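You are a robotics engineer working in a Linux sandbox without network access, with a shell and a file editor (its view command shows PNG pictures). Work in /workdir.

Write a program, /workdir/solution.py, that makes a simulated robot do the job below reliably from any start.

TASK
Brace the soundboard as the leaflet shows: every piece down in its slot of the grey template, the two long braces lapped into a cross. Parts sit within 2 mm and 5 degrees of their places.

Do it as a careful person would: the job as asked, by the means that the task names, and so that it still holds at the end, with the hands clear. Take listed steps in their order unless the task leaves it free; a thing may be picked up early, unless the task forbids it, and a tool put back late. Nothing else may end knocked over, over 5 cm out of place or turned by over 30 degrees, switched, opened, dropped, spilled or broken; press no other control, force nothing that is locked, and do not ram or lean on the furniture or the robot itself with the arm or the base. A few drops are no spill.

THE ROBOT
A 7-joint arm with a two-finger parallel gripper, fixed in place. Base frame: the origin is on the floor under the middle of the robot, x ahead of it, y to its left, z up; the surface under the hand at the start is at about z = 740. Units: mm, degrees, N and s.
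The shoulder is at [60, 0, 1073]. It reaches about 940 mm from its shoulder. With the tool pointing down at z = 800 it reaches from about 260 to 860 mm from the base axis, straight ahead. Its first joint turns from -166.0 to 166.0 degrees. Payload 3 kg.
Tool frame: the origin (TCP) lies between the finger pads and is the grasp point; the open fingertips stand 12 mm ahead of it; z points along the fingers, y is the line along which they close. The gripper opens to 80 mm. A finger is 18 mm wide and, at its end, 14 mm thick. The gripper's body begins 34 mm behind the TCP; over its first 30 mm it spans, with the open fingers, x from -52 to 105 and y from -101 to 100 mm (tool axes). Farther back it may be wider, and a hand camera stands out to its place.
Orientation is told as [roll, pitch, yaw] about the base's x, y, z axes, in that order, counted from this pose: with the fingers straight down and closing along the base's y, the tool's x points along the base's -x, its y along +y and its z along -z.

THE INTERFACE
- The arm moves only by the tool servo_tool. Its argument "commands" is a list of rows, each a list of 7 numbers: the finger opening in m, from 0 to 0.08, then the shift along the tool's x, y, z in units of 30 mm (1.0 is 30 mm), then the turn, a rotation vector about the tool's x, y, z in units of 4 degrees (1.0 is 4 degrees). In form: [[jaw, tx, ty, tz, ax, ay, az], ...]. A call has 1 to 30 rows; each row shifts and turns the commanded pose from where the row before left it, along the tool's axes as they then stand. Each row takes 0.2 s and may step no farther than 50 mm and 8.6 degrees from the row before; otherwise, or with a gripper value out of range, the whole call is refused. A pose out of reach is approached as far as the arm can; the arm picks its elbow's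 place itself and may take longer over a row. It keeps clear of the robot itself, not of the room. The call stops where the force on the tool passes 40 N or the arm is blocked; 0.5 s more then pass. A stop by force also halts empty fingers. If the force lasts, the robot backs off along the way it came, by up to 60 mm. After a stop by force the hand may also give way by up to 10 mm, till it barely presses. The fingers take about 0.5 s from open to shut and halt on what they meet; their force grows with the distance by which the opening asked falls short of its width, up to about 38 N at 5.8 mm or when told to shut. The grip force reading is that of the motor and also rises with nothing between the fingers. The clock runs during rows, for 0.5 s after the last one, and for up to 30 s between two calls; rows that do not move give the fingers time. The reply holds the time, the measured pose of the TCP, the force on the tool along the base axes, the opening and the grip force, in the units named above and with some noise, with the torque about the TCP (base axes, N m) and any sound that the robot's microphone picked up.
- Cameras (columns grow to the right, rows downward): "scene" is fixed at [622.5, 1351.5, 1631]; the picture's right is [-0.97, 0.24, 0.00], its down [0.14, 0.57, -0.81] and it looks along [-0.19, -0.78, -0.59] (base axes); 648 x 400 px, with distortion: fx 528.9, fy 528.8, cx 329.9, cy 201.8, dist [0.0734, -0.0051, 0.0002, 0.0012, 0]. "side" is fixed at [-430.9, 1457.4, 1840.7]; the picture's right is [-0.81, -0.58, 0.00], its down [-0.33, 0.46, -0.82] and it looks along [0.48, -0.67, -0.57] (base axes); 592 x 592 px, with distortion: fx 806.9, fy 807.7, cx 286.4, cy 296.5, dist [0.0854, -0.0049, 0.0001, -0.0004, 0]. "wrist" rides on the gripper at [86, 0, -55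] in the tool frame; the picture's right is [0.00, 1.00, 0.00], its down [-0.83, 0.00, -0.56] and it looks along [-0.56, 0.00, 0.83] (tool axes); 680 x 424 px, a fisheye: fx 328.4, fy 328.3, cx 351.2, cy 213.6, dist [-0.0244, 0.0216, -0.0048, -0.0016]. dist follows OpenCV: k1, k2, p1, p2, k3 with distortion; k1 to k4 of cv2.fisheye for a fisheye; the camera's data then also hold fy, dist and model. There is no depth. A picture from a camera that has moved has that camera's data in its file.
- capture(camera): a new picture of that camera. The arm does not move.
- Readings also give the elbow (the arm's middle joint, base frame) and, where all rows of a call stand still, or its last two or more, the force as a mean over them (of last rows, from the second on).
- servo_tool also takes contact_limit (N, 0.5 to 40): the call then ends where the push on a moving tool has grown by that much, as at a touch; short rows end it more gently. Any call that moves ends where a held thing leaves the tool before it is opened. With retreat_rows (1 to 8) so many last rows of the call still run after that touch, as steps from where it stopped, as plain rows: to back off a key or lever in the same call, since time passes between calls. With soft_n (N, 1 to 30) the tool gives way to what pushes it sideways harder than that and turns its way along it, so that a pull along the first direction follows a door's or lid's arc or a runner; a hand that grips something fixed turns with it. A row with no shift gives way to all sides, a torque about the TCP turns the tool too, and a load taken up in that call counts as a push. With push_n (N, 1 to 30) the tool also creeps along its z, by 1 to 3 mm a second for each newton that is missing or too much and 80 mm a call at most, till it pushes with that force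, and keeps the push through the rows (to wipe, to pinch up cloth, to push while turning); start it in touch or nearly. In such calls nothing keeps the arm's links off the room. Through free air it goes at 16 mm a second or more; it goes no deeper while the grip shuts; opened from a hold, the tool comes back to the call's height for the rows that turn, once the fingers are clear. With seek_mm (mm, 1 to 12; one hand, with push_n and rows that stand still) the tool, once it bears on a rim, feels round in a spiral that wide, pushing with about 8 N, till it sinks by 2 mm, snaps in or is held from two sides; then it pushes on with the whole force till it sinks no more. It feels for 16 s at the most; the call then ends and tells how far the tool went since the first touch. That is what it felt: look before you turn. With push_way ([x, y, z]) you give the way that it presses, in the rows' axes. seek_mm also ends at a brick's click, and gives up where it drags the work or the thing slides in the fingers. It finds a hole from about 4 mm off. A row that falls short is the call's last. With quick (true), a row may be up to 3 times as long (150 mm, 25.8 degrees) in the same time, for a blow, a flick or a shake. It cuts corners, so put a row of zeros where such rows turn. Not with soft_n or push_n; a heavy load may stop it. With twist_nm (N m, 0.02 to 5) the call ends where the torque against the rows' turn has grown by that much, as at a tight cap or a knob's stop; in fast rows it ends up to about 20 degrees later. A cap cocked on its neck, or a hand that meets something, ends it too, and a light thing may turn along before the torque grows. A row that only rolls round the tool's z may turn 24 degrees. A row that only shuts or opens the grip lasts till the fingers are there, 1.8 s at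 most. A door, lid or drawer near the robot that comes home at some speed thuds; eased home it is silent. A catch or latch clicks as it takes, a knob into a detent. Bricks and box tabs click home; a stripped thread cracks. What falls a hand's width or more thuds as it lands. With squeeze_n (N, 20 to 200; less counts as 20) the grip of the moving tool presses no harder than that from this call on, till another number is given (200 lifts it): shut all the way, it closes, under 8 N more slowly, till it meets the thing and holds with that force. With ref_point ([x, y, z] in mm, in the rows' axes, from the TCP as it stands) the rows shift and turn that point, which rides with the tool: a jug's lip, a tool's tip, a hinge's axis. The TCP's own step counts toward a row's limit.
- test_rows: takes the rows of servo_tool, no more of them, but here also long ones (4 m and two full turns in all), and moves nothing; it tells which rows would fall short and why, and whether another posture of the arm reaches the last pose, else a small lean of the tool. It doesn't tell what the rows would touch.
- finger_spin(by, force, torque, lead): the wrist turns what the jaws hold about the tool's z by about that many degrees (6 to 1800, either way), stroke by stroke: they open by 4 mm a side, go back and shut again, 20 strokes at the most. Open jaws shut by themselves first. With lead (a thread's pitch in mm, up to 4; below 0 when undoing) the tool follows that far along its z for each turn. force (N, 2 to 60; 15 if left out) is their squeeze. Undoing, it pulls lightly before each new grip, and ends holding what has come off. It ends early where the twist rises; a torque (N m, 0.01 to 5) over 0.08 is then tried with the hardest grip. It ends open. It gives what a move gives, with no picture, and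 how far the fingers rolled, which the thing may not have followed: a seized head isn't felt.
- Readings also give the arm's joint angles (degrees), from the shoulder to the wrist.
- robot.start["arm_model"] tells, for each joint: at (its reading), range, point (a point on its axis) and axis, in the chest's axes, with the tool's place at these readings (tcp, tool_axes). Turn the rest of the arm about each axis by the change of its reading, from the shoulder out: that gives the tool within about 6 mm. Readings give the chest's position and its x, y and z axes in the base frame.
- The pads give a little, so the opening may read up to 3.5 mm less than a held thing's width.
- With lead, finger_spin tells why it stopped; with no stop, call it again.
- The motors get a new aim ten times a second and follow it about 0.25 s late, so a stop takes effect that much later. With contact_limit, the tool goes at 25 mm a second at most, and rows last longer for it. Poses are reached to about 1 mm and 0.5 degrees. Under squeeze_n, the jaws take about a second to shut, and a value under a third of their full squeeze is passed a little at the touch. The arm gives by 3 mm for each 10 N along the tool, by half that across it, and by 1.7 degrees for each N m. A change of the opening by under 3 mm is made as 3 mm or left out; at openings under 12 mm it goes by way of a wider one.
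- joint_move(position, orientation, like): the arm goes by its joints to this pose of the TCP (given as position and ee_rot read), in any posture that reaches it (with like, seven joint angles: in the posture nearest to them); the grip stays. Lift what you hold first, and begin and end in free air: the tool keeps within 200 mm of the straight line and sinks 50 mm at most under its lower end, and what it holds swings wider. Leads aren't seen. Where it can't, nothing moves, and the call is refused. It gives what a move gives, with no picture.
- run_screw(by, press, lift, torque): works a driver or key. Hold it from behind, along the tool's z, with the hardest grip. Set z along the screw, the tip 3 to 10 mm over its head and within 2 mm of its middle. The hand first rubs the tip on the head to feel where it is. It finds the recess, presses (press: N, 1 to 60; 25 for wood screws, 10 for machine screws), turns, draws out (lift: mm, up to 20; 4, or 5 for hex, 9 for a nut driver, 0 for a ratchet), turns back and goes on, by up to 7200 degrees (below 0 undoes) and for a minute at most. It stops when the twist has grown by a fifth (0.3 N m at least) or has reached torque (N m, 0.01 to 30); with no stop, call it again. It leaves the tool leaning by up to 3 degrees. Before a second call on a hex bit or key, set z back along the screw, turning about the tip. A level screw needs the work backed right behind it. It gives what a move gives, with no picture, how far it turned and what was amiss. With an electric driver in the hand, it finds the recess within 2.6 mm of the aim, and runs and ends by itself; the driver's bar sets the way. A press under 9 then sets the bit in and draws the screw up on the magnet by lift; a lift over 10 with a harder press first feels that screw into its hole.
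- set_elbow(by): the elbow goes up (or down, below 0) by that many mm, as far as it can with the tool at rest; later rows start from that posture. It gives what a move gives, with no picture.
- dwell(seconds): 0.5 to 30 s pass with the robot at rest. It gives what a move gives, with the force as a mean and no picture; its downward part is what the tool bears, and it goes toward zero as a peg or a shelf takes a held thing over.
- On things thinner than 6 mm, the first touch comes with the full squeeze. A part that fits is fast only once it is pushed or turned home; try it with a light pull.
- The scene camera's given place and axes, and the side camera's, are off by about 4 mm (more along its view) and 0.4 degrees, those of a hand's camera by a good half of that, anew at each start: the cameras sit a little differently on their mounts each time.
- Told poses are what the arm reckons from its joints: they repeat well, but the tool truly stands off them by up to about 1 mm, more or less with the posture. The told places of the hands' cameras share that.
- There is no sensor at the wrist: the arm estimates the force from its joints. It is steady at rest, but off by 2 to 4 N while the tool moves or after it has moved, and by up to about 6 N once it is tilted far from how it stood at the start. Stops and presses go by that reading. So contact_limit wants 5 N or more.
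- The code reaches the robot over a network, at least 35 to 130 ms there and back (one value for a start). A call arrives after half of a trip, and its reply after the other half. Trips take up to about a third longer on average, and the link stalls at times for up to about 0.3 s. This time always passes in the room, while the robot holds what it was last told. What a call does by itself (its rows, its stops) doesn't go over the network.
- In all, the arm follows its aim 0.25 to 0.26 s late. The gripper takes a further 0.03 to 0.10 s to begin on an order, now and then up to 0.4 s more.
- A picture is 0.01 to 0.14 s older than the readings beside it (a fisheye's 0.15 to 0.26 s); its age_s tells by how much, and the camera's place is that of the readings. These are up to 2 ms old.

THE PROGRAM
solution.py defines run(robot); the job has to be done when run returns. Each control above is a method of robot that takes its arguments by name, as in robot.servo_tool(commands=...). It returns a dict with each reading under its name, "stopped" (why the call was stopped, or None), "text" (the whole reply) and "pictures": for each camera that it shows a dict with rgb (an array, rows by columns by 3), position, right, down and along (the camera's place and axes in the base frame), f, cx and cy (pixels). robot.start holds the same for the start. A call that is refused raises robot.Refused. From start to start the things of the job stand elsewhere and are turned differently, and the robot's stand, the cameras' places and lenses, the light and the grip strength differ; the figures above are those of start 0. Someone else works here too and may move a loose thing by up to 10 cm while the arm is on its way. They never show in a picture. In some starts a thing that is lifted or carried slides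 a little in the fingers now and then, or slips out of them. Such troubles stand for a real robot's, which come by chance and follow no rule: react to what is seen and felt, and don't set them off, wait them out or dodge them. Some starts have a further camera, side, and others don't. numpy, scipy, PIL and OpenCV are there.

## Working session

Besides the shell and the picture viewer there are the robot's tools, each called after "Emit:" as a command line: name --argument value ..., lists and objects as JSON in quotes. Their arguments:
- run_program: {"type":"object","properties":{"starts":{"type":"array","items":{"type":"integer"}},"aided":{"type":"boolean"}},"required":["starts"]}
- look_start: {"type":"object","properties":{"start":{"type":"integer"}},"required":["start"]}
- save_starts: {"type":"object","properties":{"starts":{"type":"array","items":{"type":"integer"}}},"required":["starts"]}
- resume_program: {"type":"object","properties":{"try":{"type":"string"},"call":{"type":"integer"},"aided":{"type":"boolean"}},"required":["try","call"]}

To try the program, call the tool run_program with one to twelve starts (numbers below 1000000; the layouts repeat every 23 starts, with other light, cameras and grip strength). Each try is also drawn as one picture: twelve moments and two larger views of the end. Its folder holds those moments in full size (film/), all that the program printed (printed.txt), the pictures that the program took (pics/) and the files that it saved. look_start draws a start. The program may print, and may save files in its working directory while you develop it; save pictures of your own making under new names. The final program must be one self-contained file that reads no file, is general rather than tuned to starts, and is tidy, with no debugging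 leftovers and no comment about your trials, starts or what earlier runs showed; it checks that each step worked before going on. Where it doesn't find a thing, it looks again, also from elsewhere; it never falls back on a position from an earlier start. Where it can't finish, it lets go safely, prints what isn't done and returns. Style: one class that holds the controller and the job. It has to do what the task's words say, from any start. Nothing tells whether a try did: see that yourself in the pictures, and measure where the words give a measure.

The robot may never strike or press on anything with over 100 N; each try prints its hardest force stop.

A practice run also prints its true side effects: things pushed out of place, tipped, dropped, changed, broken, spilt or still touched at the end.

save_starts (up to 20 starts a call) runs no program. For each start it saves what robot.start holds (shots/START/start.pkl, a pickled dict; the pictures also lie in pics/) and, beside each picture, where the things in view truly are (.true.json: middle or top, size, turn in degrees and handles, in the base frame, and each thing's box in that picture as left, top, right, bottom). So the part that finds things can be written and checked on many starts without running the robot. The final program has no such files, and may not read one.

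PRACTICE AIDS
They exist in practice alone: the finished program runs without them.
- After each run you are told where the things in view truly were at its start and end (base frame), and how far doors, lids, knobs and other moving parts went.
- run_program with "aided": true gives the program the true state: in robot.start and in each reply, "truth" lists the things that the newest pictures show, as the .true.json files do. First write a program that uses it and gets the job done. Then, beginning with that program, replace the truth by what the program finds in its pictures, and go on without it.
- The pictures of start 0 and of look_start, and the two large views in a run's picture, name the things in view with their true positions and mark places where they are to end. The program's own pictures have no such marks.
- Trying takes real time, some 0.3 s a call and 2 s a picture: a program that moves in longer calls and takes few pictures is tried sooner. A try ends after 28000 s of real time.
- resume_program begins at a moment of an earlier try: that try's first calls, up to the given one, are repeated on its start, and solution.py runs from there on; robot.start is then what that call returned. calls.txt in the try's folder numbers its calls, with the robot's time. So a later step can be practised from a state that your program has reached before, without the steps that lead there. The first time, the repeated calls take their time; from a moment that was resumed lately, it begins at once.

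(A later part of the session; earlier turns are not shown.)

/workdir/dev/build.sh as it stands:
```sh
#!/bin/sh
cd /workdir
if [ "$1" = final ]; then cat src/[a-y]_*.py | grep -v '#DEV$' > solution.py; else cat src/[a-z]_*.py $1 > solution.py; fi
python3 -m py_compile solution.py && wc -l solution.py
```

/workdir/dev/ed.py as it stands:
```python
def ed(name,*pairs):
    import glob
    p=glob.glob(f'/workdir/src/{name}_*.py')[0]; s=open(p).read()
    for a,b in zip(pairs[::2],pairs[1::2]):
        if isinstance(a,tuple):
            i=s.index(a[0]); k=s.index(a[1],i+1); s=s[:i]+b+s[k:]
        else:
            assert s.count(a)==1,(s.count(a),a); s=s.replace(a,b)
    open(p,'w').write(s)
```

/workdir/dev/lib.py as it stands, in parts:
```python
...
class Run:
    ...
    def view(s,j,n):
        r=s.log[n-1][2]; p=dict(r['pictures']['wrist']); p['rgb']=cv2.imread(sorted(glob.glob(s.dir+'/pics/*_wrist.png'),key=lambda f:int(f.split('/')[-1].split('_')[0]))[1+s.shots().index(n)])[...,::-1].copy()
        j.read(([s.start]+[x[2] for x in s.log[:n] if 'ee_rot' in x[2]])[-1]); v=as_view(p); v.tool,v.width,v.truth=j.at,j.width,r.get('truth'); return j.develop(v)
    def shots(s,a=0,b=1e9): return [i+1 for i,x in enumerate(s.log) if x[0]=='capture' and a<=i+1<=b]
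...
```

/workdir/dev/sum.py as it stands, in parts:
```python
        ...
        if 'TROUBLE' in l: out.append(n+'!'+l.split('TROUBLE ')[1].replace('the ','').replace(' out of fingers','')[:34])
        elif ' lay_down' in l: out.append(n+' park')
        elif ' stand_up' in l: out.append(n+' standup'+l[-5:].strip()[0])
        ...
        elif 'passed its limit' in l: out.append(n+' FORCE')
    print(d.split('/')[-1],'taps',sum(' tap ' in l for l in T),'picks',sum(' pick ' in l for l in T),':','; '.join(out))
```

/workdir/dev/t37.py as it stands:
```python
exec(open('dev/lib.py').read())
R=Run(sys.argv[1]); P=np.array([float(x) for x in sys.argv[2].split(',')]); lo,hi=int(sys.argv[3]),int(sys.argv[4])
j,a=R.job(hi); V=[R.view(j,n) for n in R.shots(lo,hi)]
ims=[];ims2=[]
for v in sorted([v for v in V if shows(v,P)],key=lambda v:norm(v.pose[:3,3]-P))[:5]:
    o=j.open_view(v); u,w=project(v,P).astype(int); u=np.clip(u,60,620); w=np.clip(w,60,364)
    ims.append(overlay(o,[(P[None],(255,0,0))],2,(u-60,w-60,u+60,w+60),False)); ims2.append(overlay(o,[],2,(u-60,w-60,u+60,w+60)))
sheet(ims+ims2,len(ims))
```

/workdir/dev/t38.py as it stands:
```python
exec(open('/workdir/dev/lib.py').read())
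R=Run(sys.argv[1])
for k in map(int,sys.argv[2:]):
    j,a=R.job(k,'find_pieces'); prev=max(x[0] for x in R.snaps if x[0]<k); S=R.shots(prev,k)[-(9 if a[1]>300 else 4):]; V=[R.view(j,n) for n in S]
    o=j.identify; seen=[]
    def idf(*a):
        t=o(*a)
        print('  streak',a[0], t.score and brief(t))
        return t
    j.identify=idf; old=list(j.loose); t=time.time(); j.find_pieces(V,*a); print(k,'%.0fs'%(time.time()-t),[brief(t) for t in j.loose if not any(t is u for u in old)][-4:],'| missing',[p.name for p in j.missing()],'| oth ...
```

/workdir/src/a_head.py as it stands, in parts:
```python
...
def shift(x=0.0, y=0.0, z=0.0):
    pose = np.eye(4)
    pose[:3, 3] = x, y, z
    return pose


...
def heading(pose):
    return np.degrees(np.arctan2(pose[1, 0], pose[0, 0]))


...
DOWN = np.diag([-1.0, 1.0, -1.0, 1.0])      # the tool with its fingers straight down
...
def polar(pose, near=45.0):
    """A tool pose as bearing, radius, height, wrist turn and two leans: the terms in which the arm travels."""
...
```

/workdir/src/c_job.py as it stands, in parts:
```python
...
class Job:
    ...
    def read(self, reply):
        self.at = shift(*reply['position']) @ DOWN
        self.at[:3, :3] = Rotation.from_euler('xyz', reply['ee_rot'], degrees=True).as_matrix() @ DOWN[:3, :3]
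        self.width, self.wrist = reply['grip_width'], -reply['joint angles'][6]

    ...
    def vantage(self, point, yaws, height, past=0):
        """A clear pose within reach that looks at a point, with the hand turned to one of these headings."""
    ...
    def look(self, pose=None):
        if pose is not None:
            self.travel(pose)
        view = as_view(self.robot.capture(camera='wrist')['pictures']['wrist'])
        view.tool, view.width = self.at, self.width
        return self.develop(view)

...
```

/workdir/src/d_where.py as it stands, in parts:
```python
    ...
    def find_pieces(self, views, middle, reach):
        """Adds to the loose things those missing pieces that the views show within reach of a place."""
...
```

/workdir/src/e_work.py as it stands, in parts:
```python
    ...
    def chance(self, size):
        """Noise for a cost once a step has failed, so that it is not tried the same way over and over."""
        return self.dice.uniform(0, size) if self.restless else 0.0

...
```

View /workdir/view/a.png

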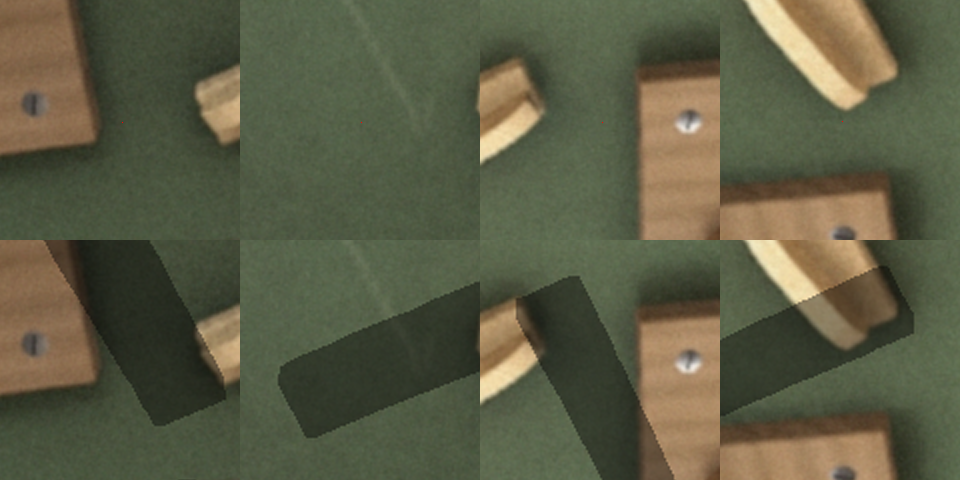

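```bash
cd /workdir; ls runs/029*/pics | grep png | tr '\n' ' ' | cut -c1-600; echo; python3 - <<'E'
s=open('/workdir/dev/lib.py').read()
s=s.replace("[1+s.shots().index(n)])","[s.shots().index(n)-len(s.shots())])")
open('/workdir/dev/lib.py','w').write(s)
E
python3 dev/t38.py 029 11 | cut -c1-170 | tail -12; python3 dev/t37.py 029 528,40,754 0 11
```

```text
271_wrist.png 273_wrist.png 276_wrist.png 278_wrist.png 281_wrist.png 283_wrist.png 285_wrist.png 288_wrist.png 290_wrist.png 292_wrist.png 294_wrist.png 306_wrist.png 308_wrist.png 310_wrist.png 316_wrist.png 319_wrist.png 321_wrist.png 329_wrist.png 345_wrist.png 

  streak (array([641.06, 238.68]), array([0.71, 0.71]), np.float64(117.98793559760365)) 0.0
  streak (array([641.15, 238.57]), array([0.7 , 0.72]), np.float64(117.80770425827583)) 0.0
  streak (array([625.85, 220.99]), array([0.72, 0.7 ]), np.float64(119.4337898232975)) 0.0
  streak (array([625.79, 221.05]), array([0.72, 0.7 ]), np.float64(119.43430056585711)) 0.0
  streak (array([552.33, 145.43]), array([0.73, 0.68]), np.float64(19.053651029260664)) finger brace[560.7  153.27 752.2 ] 43.1 0.00
  streak (array([612.62, 208.72]), array([0.77, 0.64]), np.float64(116.97725795575178)) 0.0
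  streak (array([622.07, 216.45]), array([0.77, 0.63]), np.float64(141.31233675023884)) 0.0
11 0s [] | missing ['finger brace'] | other []
```

View /workdir/view/a.png

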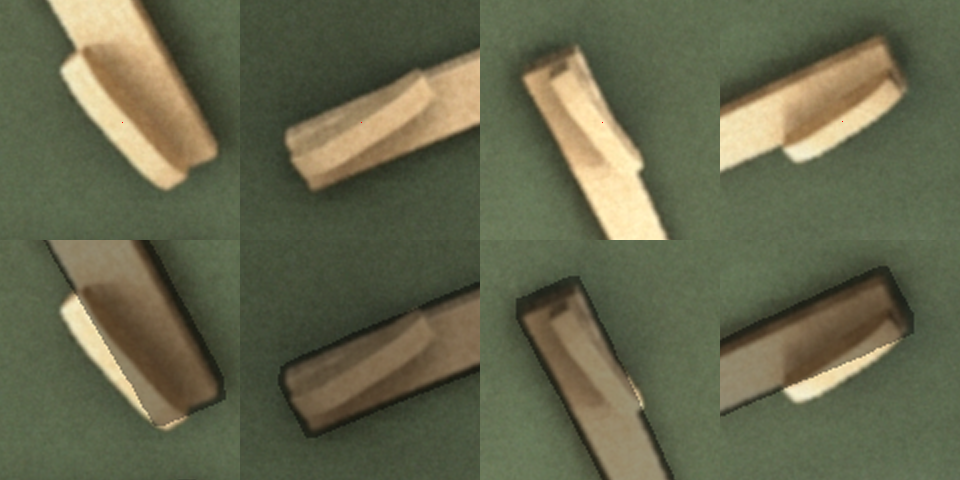

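```bash
cd /workdir/dev; python3 - <<'E'
from ed import ed
ed('e', """        point, facing = np.r_[place[:2], self.table], heading(self.aim @ DOWN) + self.chance(90)
        poses = [self.vantage(point, [facing + yaw], 130 - self.chance(30)) for yaw in (0, 90, 180, 270)]
        poses = sorted((pose for pose in poses if pose is not None), key=lambda pose: polar(pose)[3])
        if poses:
            self.find_pieces([self.look(pose) for pose in poses], point, 240)
""", """        point = np.r_[place[:2], self.table]
        bearing, height = polar(shift(*point) @ DOWN)[0], 130 - self.chance(30)
        wrists = np.array([-90, 0, 90, 180]) - 15 + self.chance(25)
        poses = [self.vantage(point, [bearing + wrist], height) for wrist in (wrists if self.wrist < 45 else wrists[::-1])]
        views = [self.look(pose) for pose in poses if pose is not None]
        if views:
            self.find_pieces(views, point, 240)
""")
E
cd ..; dev/build.sh dev/exp11.py
```

```text
1608 solution.py
```

Emit:
run_program --starts '[104,108,109,110]' --aided true

```text
start 104: the program ran to its end; ended at 2772 s after 1479 calls; force stops 0; side effects: none; picture: runs/030_start104/film.png
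truly, at the start (base frame, mm): top-notched cross brace middle [286.0, 606.0, 748.0], turned -140.0 degrees; bottom-notched cross brace middle [601.0, 198.0, 748.0], turned 45.0 degrees; thick cross bar middle [648.0, 191.0, 748.0], turned 53.0 degrees; long tone bar middle [193.0, 791.0, 747.0], turned 145.0 degrees; short tone bar middle [93.0, 431.0, 747.0], turned 128.0 degrees; finger brace middle [73.0, 505.0, 746.0], turned -31.0 degrees; finger brace middle [113.0, 698.0, 746.0], turned 43.0 degrees; finger brace middle [100.0, 598.0, 746.0], turned 180.0 degrees; finger brace middle [554.0, 59.0, 746.0], turned -92.0 degrees; finger brace middle [789.0, 100.0, 746.0], turned -128.0 degrees; finger brace middle [635.0, -32.0, 746.0], turned -26.0 degrees; flat neck graft middle [867.0, 171.0, 744.0], turned -30.0 degrees; tail block middle [201.0, 661.0, 755.0], turned 95.0 degrees; dark bridge plate middle [688.0, 89.0, 753.0], turned -37.0 degrees; wooden rest middle [688.0, 89.0, 745.0], turned 53.0 degrees
truly, at the end (base frame, mm): top-notched cross brace middle [382.0, 368.0, 763.0], turned 0.0 degrees; bottom-notched cross brace middle [520.0, 231.0, 763.0], turned 23.0 degrees; thick cross bar middle [507.0, 278.0, 763.0], turned 45.0 degrees; long tone bar middle [193.0, 791.0, 747.0], turned 145.0 degrees; short tone bar middle [93.0, 431.0, 747.0], turned 128.0 degrees; finger brace middle [73.0, 505.0, 746.0], turned -31.0 degrees; finger brace middle [113.0, 698.0, 746.0], turned 43.0 degrees; finger brace middle [100.0, 598.0, 746.0], turned 180.0 degrees; finger brace middle [554.0, 59.0, 746.0], turned -92.0 degrees; finger brace middle [789.0, 100.0, 746.0], turned -128.0 degrees; finger brace middle [635.0, -32.0, 746.0], turned -26.0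 degrees; flat neck graft middle [867.0, 171.0, 744.0], turned -30.0 degrees; tail block middle [275.0, 509.0, 770.0], turned 45.0 degrees; dark bridge plate middle [367.0, 418.0, 757.0], turned -45.0 degrees; bracing leaflet middle [655.0, 649.0, 873.0], turned -34.0 degrees
FAILED 2 209 the arm fell short of a pose
FAILED 3 680 the arm fell short of a pose
FAILED 4 724 the arm fell short of a pose
FAILED 5 768 the arm fell short of a pose
FAILED 6 866 the arm fell short of a pose
FAILED 7 964 the arm fell short of a pose
FAILED 8 1008 the arm fell short of a pose
FAILED 9 1048 the arm fell short of a pose
FAILED 10 1088 the arm fell short of a pose
FAILED 11 1128 the arm fell short of a pose
calls 1479 cpu 151 seated 4

start 108: the program ran to its end; ended at 2653 s after 1275 calls; force stops 0; side effects: none; picture: runs/030_start108/film.png
truly, at the start (base frame, mm): top-notched cross brace middle [294.0, 431.0, 748.0], turned 50.0 degrees; bottom-notched cross brace middle [760.0, 127.0, 748.0], turned -139.0 degrees; thick cross bar middle [719.0, 11.0, 748.0], turned -146.0 degrees; long tone bar middle [147.0, 451.0, 747.0], turned -39.0 degrees; short tone bar middle [449.0, 610.0, 747.0], turned -172.0 degrees; finger brace middle [245.0, 656.0, 746.0], turned 37.0 degrees; finger brace middle [138.0, 645.0, 746.0], turned 156.0 degrees; finger brace middle [411.0, 725.0, 746.0], turned -137.0 degrees; finger brace middle [614.0, -15.0, 746.0], turned -142.0 degrees; finger brace middle [474.0, 42.0, 746.0], turned -108.0 degrees; finger brace middle [847.0, 100.0, 746.0], turned 95.0 degrees; flat neck graft middle [854.0, -125.0, 744.0], turned 89.0 degrees; tail block middle [298.0, 512.0, 755.0], turned 28.0 degrees; dark bridge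 plate middle [787.0, -43.0, 753.0], turned -32.0 degrees
truly, at the end (base frame, mm): top-notched cross brace middle [488.0, 262.0, 763.0], turned 0.0 degrees; bottom-notched cross brace middle [523.0, 297.0, 763.0], turned -90.0 degrees; thick cross bar middle [613.0, 171.0, 763.0], turned -135.0 degrees; long tone bar middle [213.0, 416.0, 743.0], turned -125.0 degrees; short tone bar middle [405.0, 374.0, 762.0], turned -121.0 degrees; finger brace middle [626.0, 234.0, 761.0], turned -46.0 degrees; finger brace middle [411.0, 229.0, 761.0], turned 90.0 degrees; finger brace middle [556.0, 374.0, 761.0], turned 180.0 degrees; finger brace middle [451.0, 230.0, 761.0], turned -90.0 degrees; finger brace middle [556.0, 334.0, 761.0], turned 0.0 degrees; finger brace middle [456.0, 179.0, 762.0], turned 38.0 degrees; flat neck graft middle [634.0, 150.0, 759.0], turned 45.0 degrees; tail block middle [381.0, 403.0, 770.0], turned 45.0 degrees; dark bridge plate middle [473.0, 312.0, 757.0], turned -45.0 degrees; bracing leaflet middle [767.0, 533.0, 873.0], turned -52.0 degrees
FAILED 3 197 the fingers did not close on the long tone bar
FAILED 10 636 no
calls 1275 cpu 78 seated 12

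start 109: the program ran to its end; ended at 1419 s after 673 calls; force stops 0; side effects: none; picture: runs/030_start109/film.png
truly, at the start (base frame, mm): top-notched cross brace middle [226.0, 502.0, 748.0], turned 45.0 degrees; bottom-notched cross brace middle [601.0, 127.0, 748.0], turned 45.0 degrees; thick cross bar middle [669.0, 92.0, 748.0], turned 13.0 degrees; long tone bar middle [365.0, 605.0, 747.0], turned -42.0 degrees; short tone bar middle [188.0, 622.0, 747.0], turned -38.0 degrees; finger brace middle [268.0, 604.0, 746.0], turned -78.0 degrees; finger brace middle [290.0, 744.0, 746.0], turned -28.0 degrees; finger brace middle [103.0, 507.0, 746.0], turned -178.0 degrees; finger brace middle [552.0, -57.0, 746.0], turned -60.0 degrees; finger brace middle [686.0, -22.0, 746.0], turned -75.0 degrees; finger brace middle [574.0, 5.0, 746.0], turned 179.0 degrees; flat neck graft middle [616.0, -115.0, 744.0], turned -178.0 degrees; tail block middle [49.0, 487.0, 755.0], turned -63.0 degrees; dark bridge plate middle [776.0, 81.0, 753.0], turned -45.0 degrees; bracing leaflet middle [657.0, 548.0, 873.0], turned -54.0 degrees
truly, at the end (base frame, mm): top-notched cross brace middle [138.0, 555.0, 748.0], turned 31.0 degrees; bottom-notched cross brace middle [600.0, 128.0, 748.0], turned 44.0 degrees; thick cross bar middle [636.0, 83.0, 748.0], turned 12.0 degrees; long tone bar middle [365.0, 605.0, 747.0], turned -42.0 degrees; short tone bar middle [165.0, 643.0, 747.0], turned -38.0 degrees; finger brace middle [242.0, 631.0, 746.0], turned -138.0 degrees; finger brace middle [290.0, 744.0, 746.0], turned -28.0 degrees; finger brace middle [79.0, 528.0, 746.0], turned -149.0 degrees; finger brace middle [552.0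, -57.0, 746.0], turned -60.0 degrees; finger brace middle [686.0, -22.0, 746.0], turned -75.0 degrees; finger brace middle [574.0, 5.0, 746.0], turned 179.0 degrees; flat neck graft middle [616.0, -115.0, 744.0], turned -178.0 degrees; tail block middle [17.0, 517.0, 755.0], turned -76.0 degrees; dark bridge plate middle [367.0, 347.0, 757.0], turned -45.0 degrees; wooden rest middle [751.0, 71.0, 745.0], turned 44.0 degrees; paint brush middle [1018.0, 269.0, 748.0], turned 115.0 degrees
FAILED 1 147 no top-notched cross brace was found
calls 673 cpu 171 seated 1

start 110: the program ran to its end; ended at 1760 s after 870 calls; force stops 1, the hardest at 40 N; side effects: none; picture: runs/030_start110/film.png
truly, at the start (base frame, mm): top-notched cross brace middle [253.0, 544.0, 748.0], turned 50.0 degrees; bottom-notched cross brace middle [593.0, 148.0, 748.0], turned 45.0 degrees; thick cross bar middle [720.0, 146.0, 748.0], turned 30.0 degrees; long tone bar middle [342.0, 723.0, 747.0], turned -36.0 degrees; short tone bar middle [66.0, 421.0, 747.0], turned 17.0 degrees; finger brace middle [290.0, 526.0, 746.0], turned 50.0 degrees; finger brace middle [41.0, 590.0, 746.0], turned 28.0 degrees; finger brace middle [250.0, 674.0, 746.0], turned 31.0 degrees; finger brace middle [452.0, 1.0, 746.0], turned 110.0 degrees; finger brace middle [681.0, -46.0, 746.0], turned -106.0 degrees; finger brace middle [801.0, 68.0, 746.0], turned -134.0 degrees; flat neck graft middle [557.0, 6.0, 744.0], turned -162.0 degrees; tail block middle [108.0, 505.0, 755.0], turned 109.0 degrees; dark bridge plate middle [816.0, 152.0, 753.0], turned -49.0 degrees
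truly, at the end (base frame, mm): 
calls 870 cpu 52 seated 14
```

```bash
cd /workdir; python3 - <<'E'
s=open('dev/sum.py').read()
s=s.replace("    print(d.split","    out=[o.replace(' slipped (test)','*').replace('standup','su') for o in out if not o.endswith(' any') and not o.endswith(' park')][:70]\n    print(d.split").replace("        elif ' lay_down'","        elif 'FAILED' in l: out.append('\\n  '+l)\n        elif ' lay_down'")
open('dev/sum.py','w').write(s)
E
python3 dev/sum.py 030
```

```text
030_start104 taps 23 picks 11 : 46!bridge plate*; 111!X1*; 121 miss ['X1']; 123 gone:X1(38; 123 CHECK1; 145 gone:X1(38; 156 miss ['X1']; 159 gone:X1(38; 159 CHECK1; 179 gone:X1(33; 220!X2*; 230 miss ['X2']; 232 gone:X2(41; 232 CHECK2; 250 miss ['X2']; 258 miss ['X2']; 266 miss ['X2']; 276 gone:X2(53; 284 miss ['X2']; 286 gone:X2(41; 286 CHECK2; 304 miss ['X2']; 312 miss ['X2']; 320 miss ['X2']; 328 miss ['X2']; 346 miss ['X2']; 354 miss ['X2']; 362 miss ['X2']; 370 miss ['X2']; 370!no X2 was found; 374 gone:X2(41; 374 CHECK2; 392 miss ['X2']; 400 miss ['X2']; 408 miss ['X2']; 416 miss ['X2']; 435 miss ['X2']; 443 miss ['X2']; 451 miss ['X2']; 459 miss ['X2']; 459!no X2 was found; 463 gone:X2(41; 463 CHECK2; 481 miss ['X2']; 489 miss ['X2']; 497 miss ['X2']; 507 gone:X2(53; 515 miss ['X2']; 517 gone:X2(41; 517 CHECK2; 535 miss ['X2']; 543 miss ['X2']; 551 miss ['X2']; 559 miss ['X2']; 578 miss ['X2']; 586 miss ['X2']; 594 miss ['X2']; 604 gone:X2(53; 612 miss ['X2']; 614 gone:X2(41; 614 CHECK2; 632 miss ['X2']; 642 gone:X2(53; 650 miss ['X2']; 652 gone:X2(41; 652 CHECK2; 657 short; 658 short; 658!arm fell short of a pose; 662 gone:X2(41
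030_start108 taps 25 picks 34 : 50!bridge plate*; 95!X1*; 107!it was other cross brace; 111!it was other cross brace; 123!X1 slipped; 167!X2*; 210!long tone bar*; 229!fingers did not close on long tone; 233 suF; 255 suT; 265 suT; 274 suT; 282 suT; 291 suT; 300 suT; 309 suT; 
  309 FAILED 3; 323!short tone bar*; 367!F*; 436!F*; 501!F*; 560!F*; 570 miss ['F']; 572 gone:F(411; 572 CHECK8; 604!F*; 614 miss ['F']; 616 gone:F(625; 616 CHECK9; 656 gone:F(455; 666 gone:F(459; 676 gone:F(459; 684 miss ['F']; 686 gone:F(550; 686 CHECK10; 704 miss ['F']; 713 miss ['F']; 721 miss ['F']; 729 miss ['F']; 737 miss ['F']; 745 miss ['F']; 753 miss ['F']; 761 miss ['F']; 769 miss ['F']; 777 miss ['F']; 787 gone:F(459; 797 gone:F(459; 807 gone:F(459; 817 gone:F(459; 827 gone:F(459; 835 miss ['F']; 837 gone:F(550; 837 CHECK10; 855 miss ['F']; 864 miss ['F']; 872 miss ['F']; 880 miss ['F']; 888 miss ['F']; 896 miss ['F']; 904 miss ['F']; 912 miss ['F']; 920 miss ['F']; 928 miss ['F']; 936 miss ['F']; 944 miss ['F']; 963 miss ['F']; 971 miss ['F']; 981 gone:F(459; 991 gone:F(459; 
  999 FAILED 10
030_start109 taps 1 picks 3 : 48!bridge plate*; 68!fingers did not close on bridge pl; 79!fingers did not close on bridge pl; 89!fingers did not close on bridge pl; 93 gone:bridg; 117 slid; 149 gone:X1(22; 157 miss ['X1']; 175 miss ['X1', 'X2', 'F']; 183 miss ['X1', 'F']; 201 miss ['X1', 'X2', 'short t; 209 miss ['X2', 'short tone ba; 211 gone:X1(55; 219 miss ['X1', 'X2', 'short t; 237 miss ['X1', 'X2', 'short t; 245 miss ['X1', 'short tone ba; 263 miss ['X1', 'X2', 'short t; 271 miss ['X2', 'short tone ba; 273 gone:X1(55; 281 miss ['X1', 'X2', 'short t; 283 gone:X1(38; 283 CHECK1; 301 miss ['X1', 'X2', 'F']; 309 miss ['X1']; 327 miss ['X1', 'X2', 'short t; 335 miss ['X1', 'X2', 'short t; 335!no X1 was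 found; 339 gone:X1(38; 339 CHECK1; 357 miss ['X1', 'X2', 'F', 'F'; 365 miss ['X1']; 383 miss ['X1', 'X2', 'F', 'th; 391 miss ['X1', 'X2', 'thick c; 391!no X1 was found; 395 gone:X1(38; 395 CHECK1; 413 miss ['X1', 'X2']; 421 miss ['X1']; 439 miss ['X1', 'X2', 'short t; 447 miss ['X1', 'X2', 'short t; 447!no X1 was found; 451 gone:X1(38; 451 CHECK1; 469 miss ['X1', 'X2', 'short t; 477 miss ['X1', 'short tone ba; 496 miss ['X1', 'X2', 'short t; 504 miss ['X1', 'X2', 'short t; 504!no X1 was found; 508 gone:X1(38; 508 CHECK1; 526 miss ['X1', 'X2', 'F']; 534 miss ['X1']; 552 miss ['X1', 'X2', 'short t; 560 miss ['X1', 'X2', 'short t; 560!no X1 was found; 564 gone:X1(38; 564 CHECK1; 582 miss ['X1', 'X2']; 590 miss ['X1']; 608 miss ['X1', 'X2', 'short t; 616 miss ['X1', 'X2', 'short t; 616!no X1 was found; 620 gone:X1(38; 620 CHECK1; 638 miss ['X1', 'X2']; 646 miss ['X1']; 665 miss ['X1', 'X2', 'short t; 673 miss ['X1', 'X2', 'short t; 673!no X1 was found; 
  673 FAILED 1
030_start110 taps 14 picks 34 : 45!bridge plate*; 64 dragT; 66 gone:bridg; 83 dragT; 123!it was other cross brace; 127 gone:X1(59; 137!it was other cross brace; 150!X1*; 190 dragT; 202!X2*; 241!long tone bar*; 284!short tone bar*; 342!F*; 354 suF; 360 FORCE; 361 dragT; 363 gone:F(401; 379!fingers did not close on F; 394!fingers did not close on F; 398 suF; 419 suT; 465!F*; 524!F*; 576!F*; 616!F*; 663!F*; 703!neck graft*; 746!thick cross bar*; 758 suF; 779 suT; 809!tail block*; 821 suF; 841 suT; 850 suT
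```

```bash
cd /workdir; wc -l src/*.py; ls runs | tail -8; cat dev/build.sh; cat src/a_head.py
```

```text
  370 src/a_head.py
  215 src/b_fit.py
  255 src/c_job.py
  203 src/d_where.py
  493 src/e_work.py
   51 src/z_dev.py
 1587 total
028_start94
028_start96
028_start98
029_start101
030_start104
030_start108
030_start109
030_start110
#!/bin/sh
cd /workdir
if [ "$1" = final ]; then cat src/[a-y]_*.py | grep -v '#DEV$' > solution.py; else cat src/[a-z]_*.py $1 > solution.py; fi
python3 -m py_compile solution.py && wc -l solution.py
"""Braces a soundboard: finds the template and the pieces with the hand camera and seats them in the leaflet's order.

Poses are 4x4 matrices in mm, angles are in degrees. The board's frame has its origin on the template's top where
the long braces cross, x toward the neck. A piece's frame lies in the middle of its underside, x along its length.
"""
import itertools
from contextlib import suppress
from types import SimpleNamespace

import cv2
import numpy as np
from numpy.lib.stride_tricks import sliding_window_view
from numpy.linalg import inv, norm
from scipy.spatial.transform import Rotation
from scipy.special import ndtr


# ---------------------------------------------------------------- poses and paths

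def shift(x=0.0, y=0.0, z=0.0):
    pose = np.eye(4)
    pose[:3, 3] = x, y, z
    return pose


def turn(x=0.0, y=0.0, z=0.0):
    pose = np.eye(4)
    pose[:3, :3] = Rotation.from_rotvec([x, y, z], degrees=True).as_matrix()
    return pose


def nudge(six):
    return shift(*six[:3]) @ turn(*six[3:])


def rotvec(pose):
    return Rotation.from_matrix(pose[:3, :3]).as_rotvec(degrees=True)


def heading(pose):
    return np.degrees(np.arctan2(pose[1, 0], pose[0, 0]))


def carry(pose, points):
    return np.asarray(points, float) @ pose[:3, :3].T + pose[:3, 3]


def at_height(pose, z):
    return shift(z=z - pose[2, 3]) @ pose


DOWN = np.diag([-1.0, 1.0, -1.0, 1.0])      # the tool with its fingers straight down
SHOULDER = np.array([60.0, 0.0, 1073.0])
CAMERA = np.array([86.0, 0.0, -55.0])       # in the tool's frame


def polar(pose, near=45.0):
    """A tool pose as bearing, radius, height, wrist turn and two leans: the terms in which the arm travels."""
    x, y, _ = pose[:3, 3] - SHOULDER
    bearing = np.degrees(np.arctan2(y, x))
    quat = Rotation.from_matrix((pose @ DOWN)[:3, :3]).as_quat()
    yaw = np.degrees(2 * np.arctan2(quat[2], quat[3]))
    roll, pitch, _ = rotvec(turn(z=-yaw) @ pose @ DOWN)
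    return np.array([bearing, np.hypot(x, y), pose[2, 3], (yaw - bearing - near + 180) % 360 + near - 180, roll, pitch])


def unpolar(bearing, radius, z, wrist=0.0, roll=0.0, pitch=0.0):
    return shift(*SHOULDER[:2]) @ turn(z=bearing) @ shift(radius, 0, z) @ turn(z=wrist) @ turn(roll, pitch) @ DOWN


def eased(steps):
    """The shares of a way of so many full steps at which to be, starting and ending gently."""
    index = np.arange(1, int(steps) + 4)
    speeds = np.minimum(np.minimum(index, index[::-1]), 3)
    return np.cumsum(speeds) / speeds.sum()


def line(start, end, step):
    way, spin = end[:3, 3] - start[:3, 3], rotvec(inv(start) @ end)
    return [shift(*way * t) @ start @ turn(*spin * t) for t in eased(max(norm(way) / step, norm(spin) / min(step, 6)))]


def arc(stations, step):
    """The poses along a way round the shoulder through stations in polar terms."""
    poses = []
    for a, b in zip(stations, stations[1:]):
        d = b - a
        way = norm([np.radians(d[0]) * max(a[1], b[1]), d[1], d[2]])
        spin = abs(d[0] + d[3]) + norm(d[4:]) + abs(d[3]) * np.radians(max(norm(a[4:]), norm(b[4:])))
        if way + spin > 0.01:
            poses += [unpolar(*(a + d * t)) for t in eased(max(way / step, spin / min(8, step / 4)))]
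    return poses


def stretch(pose):
    """How far the wrist is from the shoulder with the tool at this pose."""
    flange = carry(pose, [0, 0, -207])
    inward = SHOULDER - flange
    inward -= pose[:3, 2] * (inward @ pose[:3, 2])
    return norm(flange + 88 * inward / norm(inward) - SHOULDER)


def in_reach(pose, limit=710):
    return norm((pose[:3, 3] - SHOULDER)[:2]) > 245 and stretch(pose) < limit


def strain(pose):
    """How near the wrist is to the ends of its turn with the tool at this pose."""
    return max(abs(polar(pose)[3] - 45) - 150, 0)


def hand_points(jaw):
    """Points on the fingers, the hand and the wrist, in the tool's frame."""
    finger = [(0, 12), (4, 12), (9, 12), (14, 12), (15, -4), (21, -14), (30, -24)]
    fingers = [(x, side * (jaw / 2 + y), z) for side in (1, -1) for x in (-9, -4.5, 0, 4.5, 9) for y, z in finger]
    half = [(-52, 26), (-35, 26), (-35, 103), (35, 103), (35, 24), (105, 24)]
    body = subdivide(flat(half + [(x, -y) for x, y in half[::-1]]), 7)[0]
    wrist = [carry(turn(z=angle), (75, 0, z)) for angle in range(0, 360, 30) for z in (-160, -220, -280)]
    return np.vstack([fingers, body - [0, 0, 34], body[::2] / 2 - [0, 0, 34], body[::3] - [0, 0, 110], wrist])


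def clearance(pose, points, floor):
    points = carry(pose, points)
    return (points[:, 2] - floor(points)).min()


# ---------------------------------------------------------------- the kit

def prism(near, far):
    """Points along the edges of the prism between two like polygons, with the normals of the faces that meet there."""
    near, far = np.array(near, float), np.array(far, float)
    axis = (far[0] - near[0]) / norm(far[0] - near[0])
    sides = np.cross(np.roll(near, -1, 0) - near, axis)
    sides *= np.sign((sides * near).sum()) / norm(sides, axis=1)[:, None]
    edges = []
    for i, side in enumerate(sides):
        j = (i + 1) % len(near)
        edges += [(near[i], near[j], side, -axis), (far[i], far[j], side, axis)]
        if sides[j] @ (near[i] - near[j]) < 0:
            edges.append((near[j], far[j], side, sides[j]))
    rows = []
    for a, b, first, second in edges:
        count = int(np.clip(norm(b - a) / 1.5, 3, 20 + norm(b - a) / 8))
        rows += [(a + (b - a) * t, (b - a) / norm(b - a), first, second) for t in (np.arange(count) + 0.5) / count]
    points, along, first, second = np.array(rows).transpose(1, 0, 2)
    return dict(points=points, along=along, first=first, second=second, corners=np.vstack([near, far]))


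def kind(name, near, far, tone, holds, tips, twins):
    """holds: places along it where it is best taken; tips: the fingertips' height over its underside then;
    twins: the turns that leave it looking the same."""
    shape = prism(near, far)
    length, width, height = np.ptp(shape['corners'], axis=0)
    return SimpleNamespace(name=name, length=length, width=width, height=height, tone=tone, holds=holds, tips=tips,
                           twins=twins, **shape)


def bar(name, width, profile, holds, tips, tone='pale'):
    """A bar by its side view; half of that will do where both ends are alike."""
    alike = min(x for x, _ in profile) > 0
    if alike:
        profile = profile + [(-x, z) for x, z in profile[::-1]]
    near, far = ([(x, side * width / 2, z) for x, z in profile] for side in (-1, 1))
    return kind(name, near, far, tone, holds, tips, [np.eye(4), turn(z=180)] if alike else [np.eye(4)])


LAP = 35.0
SCALLOPS = [(15, 16), (-10, 11.5), (-40, 10.5), (-70, 14.5), (-100, 9), (-140, 6), (-140, 0)]
TAPER = [(140, 0), (140, 5.5), (75, 16)]
PLATE_FACE = [(-64, -15), (64, -15), (64, -8), (41, 15), (-41, 15), (-64, -8)]

PLATE = kind('bridge plate', [(*p, 0) for p in PLATE_FACE], [(*p, 4) for p in PLATE_FACE], 'dark', [23, -23], 1.7, [np.eye(4)])
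LOW_CROSS = bar('top-notched cross brace', 7, TAPER + [(39, 16), (39, 8), (31, 8), (31, 16)] + SCALLOPS, [64, -68], 7)
HIGH_CROSS = bar('bottom-notched cross brace', 7, TAPER + SCALLOPS + [(31, 0), (31, 8), (39, 8), (39, 0)], [64, -68], 7)
LONG_TONE = bar('long tone bar', 7, [(80, 0), (80, 5.5), (52, 11.5), (27, 14)], [8, -8], 7)
SHORT_TONE = bar('short tone bar', 7, [(60, 0), (60, 5.5), (39, 11.5), (20, 14)], [0], 7)
FINGER = bar('finger brace', 7, [(21, 0), (21, 7), (15, 10.7), (9, 12)], [0], 6.5)
GRAFT = bar('neck graft', 18, [(50, 0), (50, 8)], [0], 4.0)
THICK = bar('thick cross bar', 11, [(90, 0), (90, 6.5), (70, 14.5), (50, 17)], [15, -15], 10)
TAIL = bar('tail block', 14, [(26, 0), (26, 30)], [0], 16, 'dark')

SLOT_DEPTH, SLOT_PLAY, END_PLAY = 5.0, 0.4, 0.55
BASE_TOP, MAT_TOP, CLAMP_TOP = -8.0, -20.0, 7.0                     # heights over the template's top
BASE = [(-241, -168.5), (211, -168.5), (211, 168.5), (-241, 168.5)]
CLAMPS = [(31, 106, 90), (171, 95, 46), (-189, 124, 132)]           # place and direction, mirrored on the other side
SOUND_HOLE = 70.0, 39.0
OUTLINE = [184, 186, 187, 184, 166, 134, 109, 99, 100, 106, 121, 143, 166, 188, 207, 217, 219, 217, 215]
LEAFLET = np.array([(x, y, z) for x in (-210, 210) for y, z in ((0, 0), (139, 265), (193, 0))], float)
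PLATE_REST = bar('rest', 24, [(40, 0), (40, 11)], [], 0)
STEPS = [(PLATE, -71, 0, -90), (LOW_CROSS, -24.75, -24.75, 45), (HIGH_CROSS, -24.75, 24.75, -45),
         (LONG_TONE, -125, 5, -76), (SHORT_TONE, -163.1, -5, -76),
         (FINGER, -28.28, 73.54, 45), (FINGER, -56.57, 101.82, 45), (FINGER, -28.28, -73.54, -45),
         (FINGER, -56.57, -101.82, -45), (FINGER, 92, 53, 0), (FINGER, 92, -53, 0),
         (GRAFT, 156.8, 0, 90), (THICK, 127, 0, 90), (TAIL, -200.1, 0, 90)]


def rectangle(length, width):
    return np.array([(-1, -1, 0), (1, -1, 0), (1, 1, 0), (-1, 1, 0)]) * [length / 2, width / 2, 0]


def flat(polygon, z=0.0):
    return np.c_[np.array(polygon, float)[:, :2], np.full(len(polygon), z)]


def slot_rim(piece):
    """The rim of a piece's slot in the piece's frame, counter-clockwise. The plate's has reliefs for the fingers."""
    if piece is not PLATE:
        return flat(rectangle(piece.length + 2 * END_PLAY, piece.width + 2 * SLOT_PLAY), SLOT_DEPTH)
    half = [(12, -29), (12, -15.5), (64.5, -15.5), (64.5, -7.8), (41.2, 15.5), (12, 15.5), (12, 29)]
    return flat(half + [(-x, y) for x, y in half[::-1]], SLOT_DEPTH)


def template_outline(grow=0.0):
    angles = np.radians(np.arange(0, 360, 10))
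    radii = np.r_[OUTLINE, OUTLINE[-2:0:-1]] + grow
    return flat(np.c_[radii * np.cos(angles), radii * np.sin(angles)])


def sound_hole():
    angles = np.radians(np.arange(0, 360, 9))
    return flat(np.c_[SOUND_HOLE[0] + SOUND_HOLE[1] * np.cos(angles), SOUND_HOLE[1] * np.sin(angles)])


def clamp_outlines():
    return [carry(shift(x, side * y) @ turn(z=side * yaw), rectangle(38, 16)) for x, y, yaw in CLAMPS for side in (1, -1)]


def subdivide(polygon, step):
    """Points along a closed polygon and the direction of its side at each."""
    points, along = [], []
    for a, b in zip(polygon, np.roll(polygon, -1, 0)):
        count = max(int(norm(b - a) / step), 1)
        points += [a + (b - a) * t for t in (np.arange(count) + 0.5) / count]
        along += [(b - a) / norm(b - a)] * count
    return np.array(points), np.array(along)


def rests(piece):
    """The ways a piece can lie, as its poses over the middle of its footprint; the upright ones come first."""
    ends = [np.eye(4)] if len(piece.twins) == 2 else [np.eye(4), turn(z=180)]
    sides = [] if piece.width > piece.height else [90] if piece is TAIL else [90, -90]
    return ends + [end @ shift(z=piece.width / 2) @ turn(roll) @ shift(z=-piece.height / 2) for end in ends for roll in sides]


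def nearest_rest(piece, pose):
    """The way of lying that is nearest to this pose, with the piece's length along x."""
    return max((rest for rest in rests(piece) if rest[0, 0] > 0), key=lambda rest: abs(rest[2, 2] * pose[2, 2]) + rest[2, 1] * pose[2, 1])


def between_jaws(piece, grip, axis):
    """The piece's points on the two faces that the jaws meet when they shut along one of its axes, in the tool's frame."""
    points = carry(grip, piece.points)
    near = abs(points[:, 0]) < 8
    if not near.any():
        return None
    across = piece.points[near, axis]
    return points[near][across < across.min() + 0.6], points[near][across > across.max() - 0.6]


def squeezed(piece, grip, axis):
    """The piece's pose in the tool's frame once the jaws have turned its faces to theirs and centred it, and its width."""
    swing = np.cross(grip[:3, axis] * np.sign(grip[1, axis]), [0, 1, 0])
    grip = shift(z=9) @ turn(*np.degrees(swing / np.sinc(np.arcsin(norm(swing)) / np.pi))) @ shift(z=-9) @ grip
    across = np.vstack(between_jaws(piece, grip, axis))[:, 1]
    return shift(y=-(across.min() + across.max()) / 2) @ grip, np.ptp(across)


def chunks(piece):
    """The piece as short convex stretches, each a set of points."""
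    points = np.vstack([piece.points, piece.corners])
    ends = np.linspace(-piece.length / 2, piece.length / 2, int(piece.length / 20) + 2)
    return [points[(points[:, 0] > a - 4) & (points[:, 0] < b + 4)] for a, b in zip(ends, ends[1:])]


# ---------------------------------------------------------------- pictures

def as_view(picture):
    pose = np.eye(4)
    pose[:3] = np.c_[picture['right'], picture['down'], picture['along'], picture['position']]
    rgb = cv2.GaussianBlur(picture['rgb'].astype(np.float32), (0, 0), 0.6) + 2
    red, green, blue = np.log(rgb).transpose(2, 0, 1)
    return SimpleNamespace(lens=picture, told=pose, pose=pose, rgb=rgb, light=green, red=red - green, blue=blue - green,
                           clear=np.ones(green.shape, np.uint8), floor=0.0)


def project(view, points):
    lens = view.lens
    x, y, z = np.moveaxis((points - view.pose[:3, 3]) @ view.pose[:3, :3], -1, 0)
    k = lens.get('dist', [0.0] * 5)
    if lens.get('model') == 'fisheye':
        radius = np.hypot(x, y) + 1e-9
        angle = np.arctan2(radius, z)
        a2 = np.minimum(angle, 1.5) ** 2
        scale = angle * (1 + a2 * (k[0] + a2 * (k[1] + a2 * (k[2] + a2 * k[3])))) / radius
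    else:
        z = np.maximum(z, 0.7 * np.hypot(x, y))
        r2 = (x * x + y * y) / z ** 2
        scale = (1 + r2 * (k[0] + r2 * k[1])) / z
    return np.stack([lens['cx'] + lens['f'] * x * scale, lens['cy'] + lens.get('fy', lens['f']) * y * scale], -1)


def sample(image, pixels):
    return cv2.remap(image, pixels.astype(np.float32), None, cv2.INTER_LINEAR)


def paint(image, pixels, value):
    cv2.fillPoly(image, [np.round(np.asarray(pixels) * 8).astype(np.int32)], value, shift=3)


def hull(pixels):
    return cv2.convexHull(np.asarray(pixels, np.float32))[:, 0]


def ground(low, high, z, step):
    """A level grid of points: columns run along x, rows along y."""
    x, y = np.meshgrid(np.arange(low[0], high[0], step), np.arange(low[1], high[1], step))
    return np.dstack([x, y, np.full_like(x, z)]).astype(float)


def board_pattern(yaw, step):
    """The board's colours from above as log(red/green) and log(blue/green) over the mat's, and where they are known."""
    size = int(620 / step) | 1
    pattern = np.zeros((size, size, 3), np.float32)

    def fill(polygon, colour):
        paint(pattern, carry(turn(z=yaw), flat(polygon))[:, :2] / step + size // 2, (*colour, 1.0))

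    fill(np.array(BASE) * 1.08, (0.0, 0.0))
    fill(BASE, (0.36, -0.08))
    fill(template_outline(), (0.17, 0.26))
    fill(sound_hole(), (0.36, -0.08))
    for piece, x, y, angle in STEPS:
        fill(carry(shift(x, y) @ turn(z=angle), slot_rim(piece) * [1, 0.7, 1]), (0.3, -0.05))
    return pattern


def bareness(points):
    """How far these points of the board's frame lie inside the template's plain grey, up to 5 mm."""
    plain = np.zeros((500, 500), np.uint8)
    paint(plain, template_outline()[:, :2] + 250, 1)
    for gap in [sound_hole()] + [carry(shift(x, y) @ turn(z=yaw), slot_rim(piece)) for piece, x, y, yaw in STEPS]:
        paint(plain, gap[:, :2] + 250, 0)
    return np.minimum(sample(cv2.distanceTransform(plain, cv2.DIST_L2, 3), points[..., :2] + 250), 5)


def spot_board(view, low, high, z, step, yaws):
    """The best match of the board's colours in a picture: its likeness (up to 1) and its pose."""
    grid = ground(low, high, z, step)
    pixels = project(view, grid)
    seen = (sample(view.clear, pixels) > 0).astype(np.float32)
    colours = [np.clip(sample(cv2.blur(c, (3, 3)), pixels), -0.5, 0.5) * seen for c in (view.red, view.blue)]
    best = 0.0, None

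    def total(image, weights):
        return cv2.filter2D(image, -1, np.ascontiguousarray(weights), borderType=cv2.BORDER_CONSTANT)

    for yaw in yaws:
        *pattern, known = board_pattern(yaw, step).transpose(2, 0, 1)
        area = total(seen, known) + 1
        shared = seen_spread = pattern_spread = 0
        for colour, wanted in zip(colours, pattern):
            seen_sum, wanted_sum = total(colour, known), total(seen, wanted)
            shared += total(colour, wanted) - seen_sum * wanted_sum / area
            seen_spread += total(colour ** 2, known) - seen_sum ** 2 / area
            pattern_spread += ((wanted - wanted.sum() / known.sum()) ** 2 * known).sum()
        likeness = shared / np.sqrt((np.maximum(seen_spread, 0) + 1) * pattern_spread)
        cell = np.unravel_index(likeness.argmax(), likeness.shape)
        if likeness[cell] > best[0]:
            best = likeness[cell], shift(*grid[cell]) @ turn(z=yaw)
    return best
```

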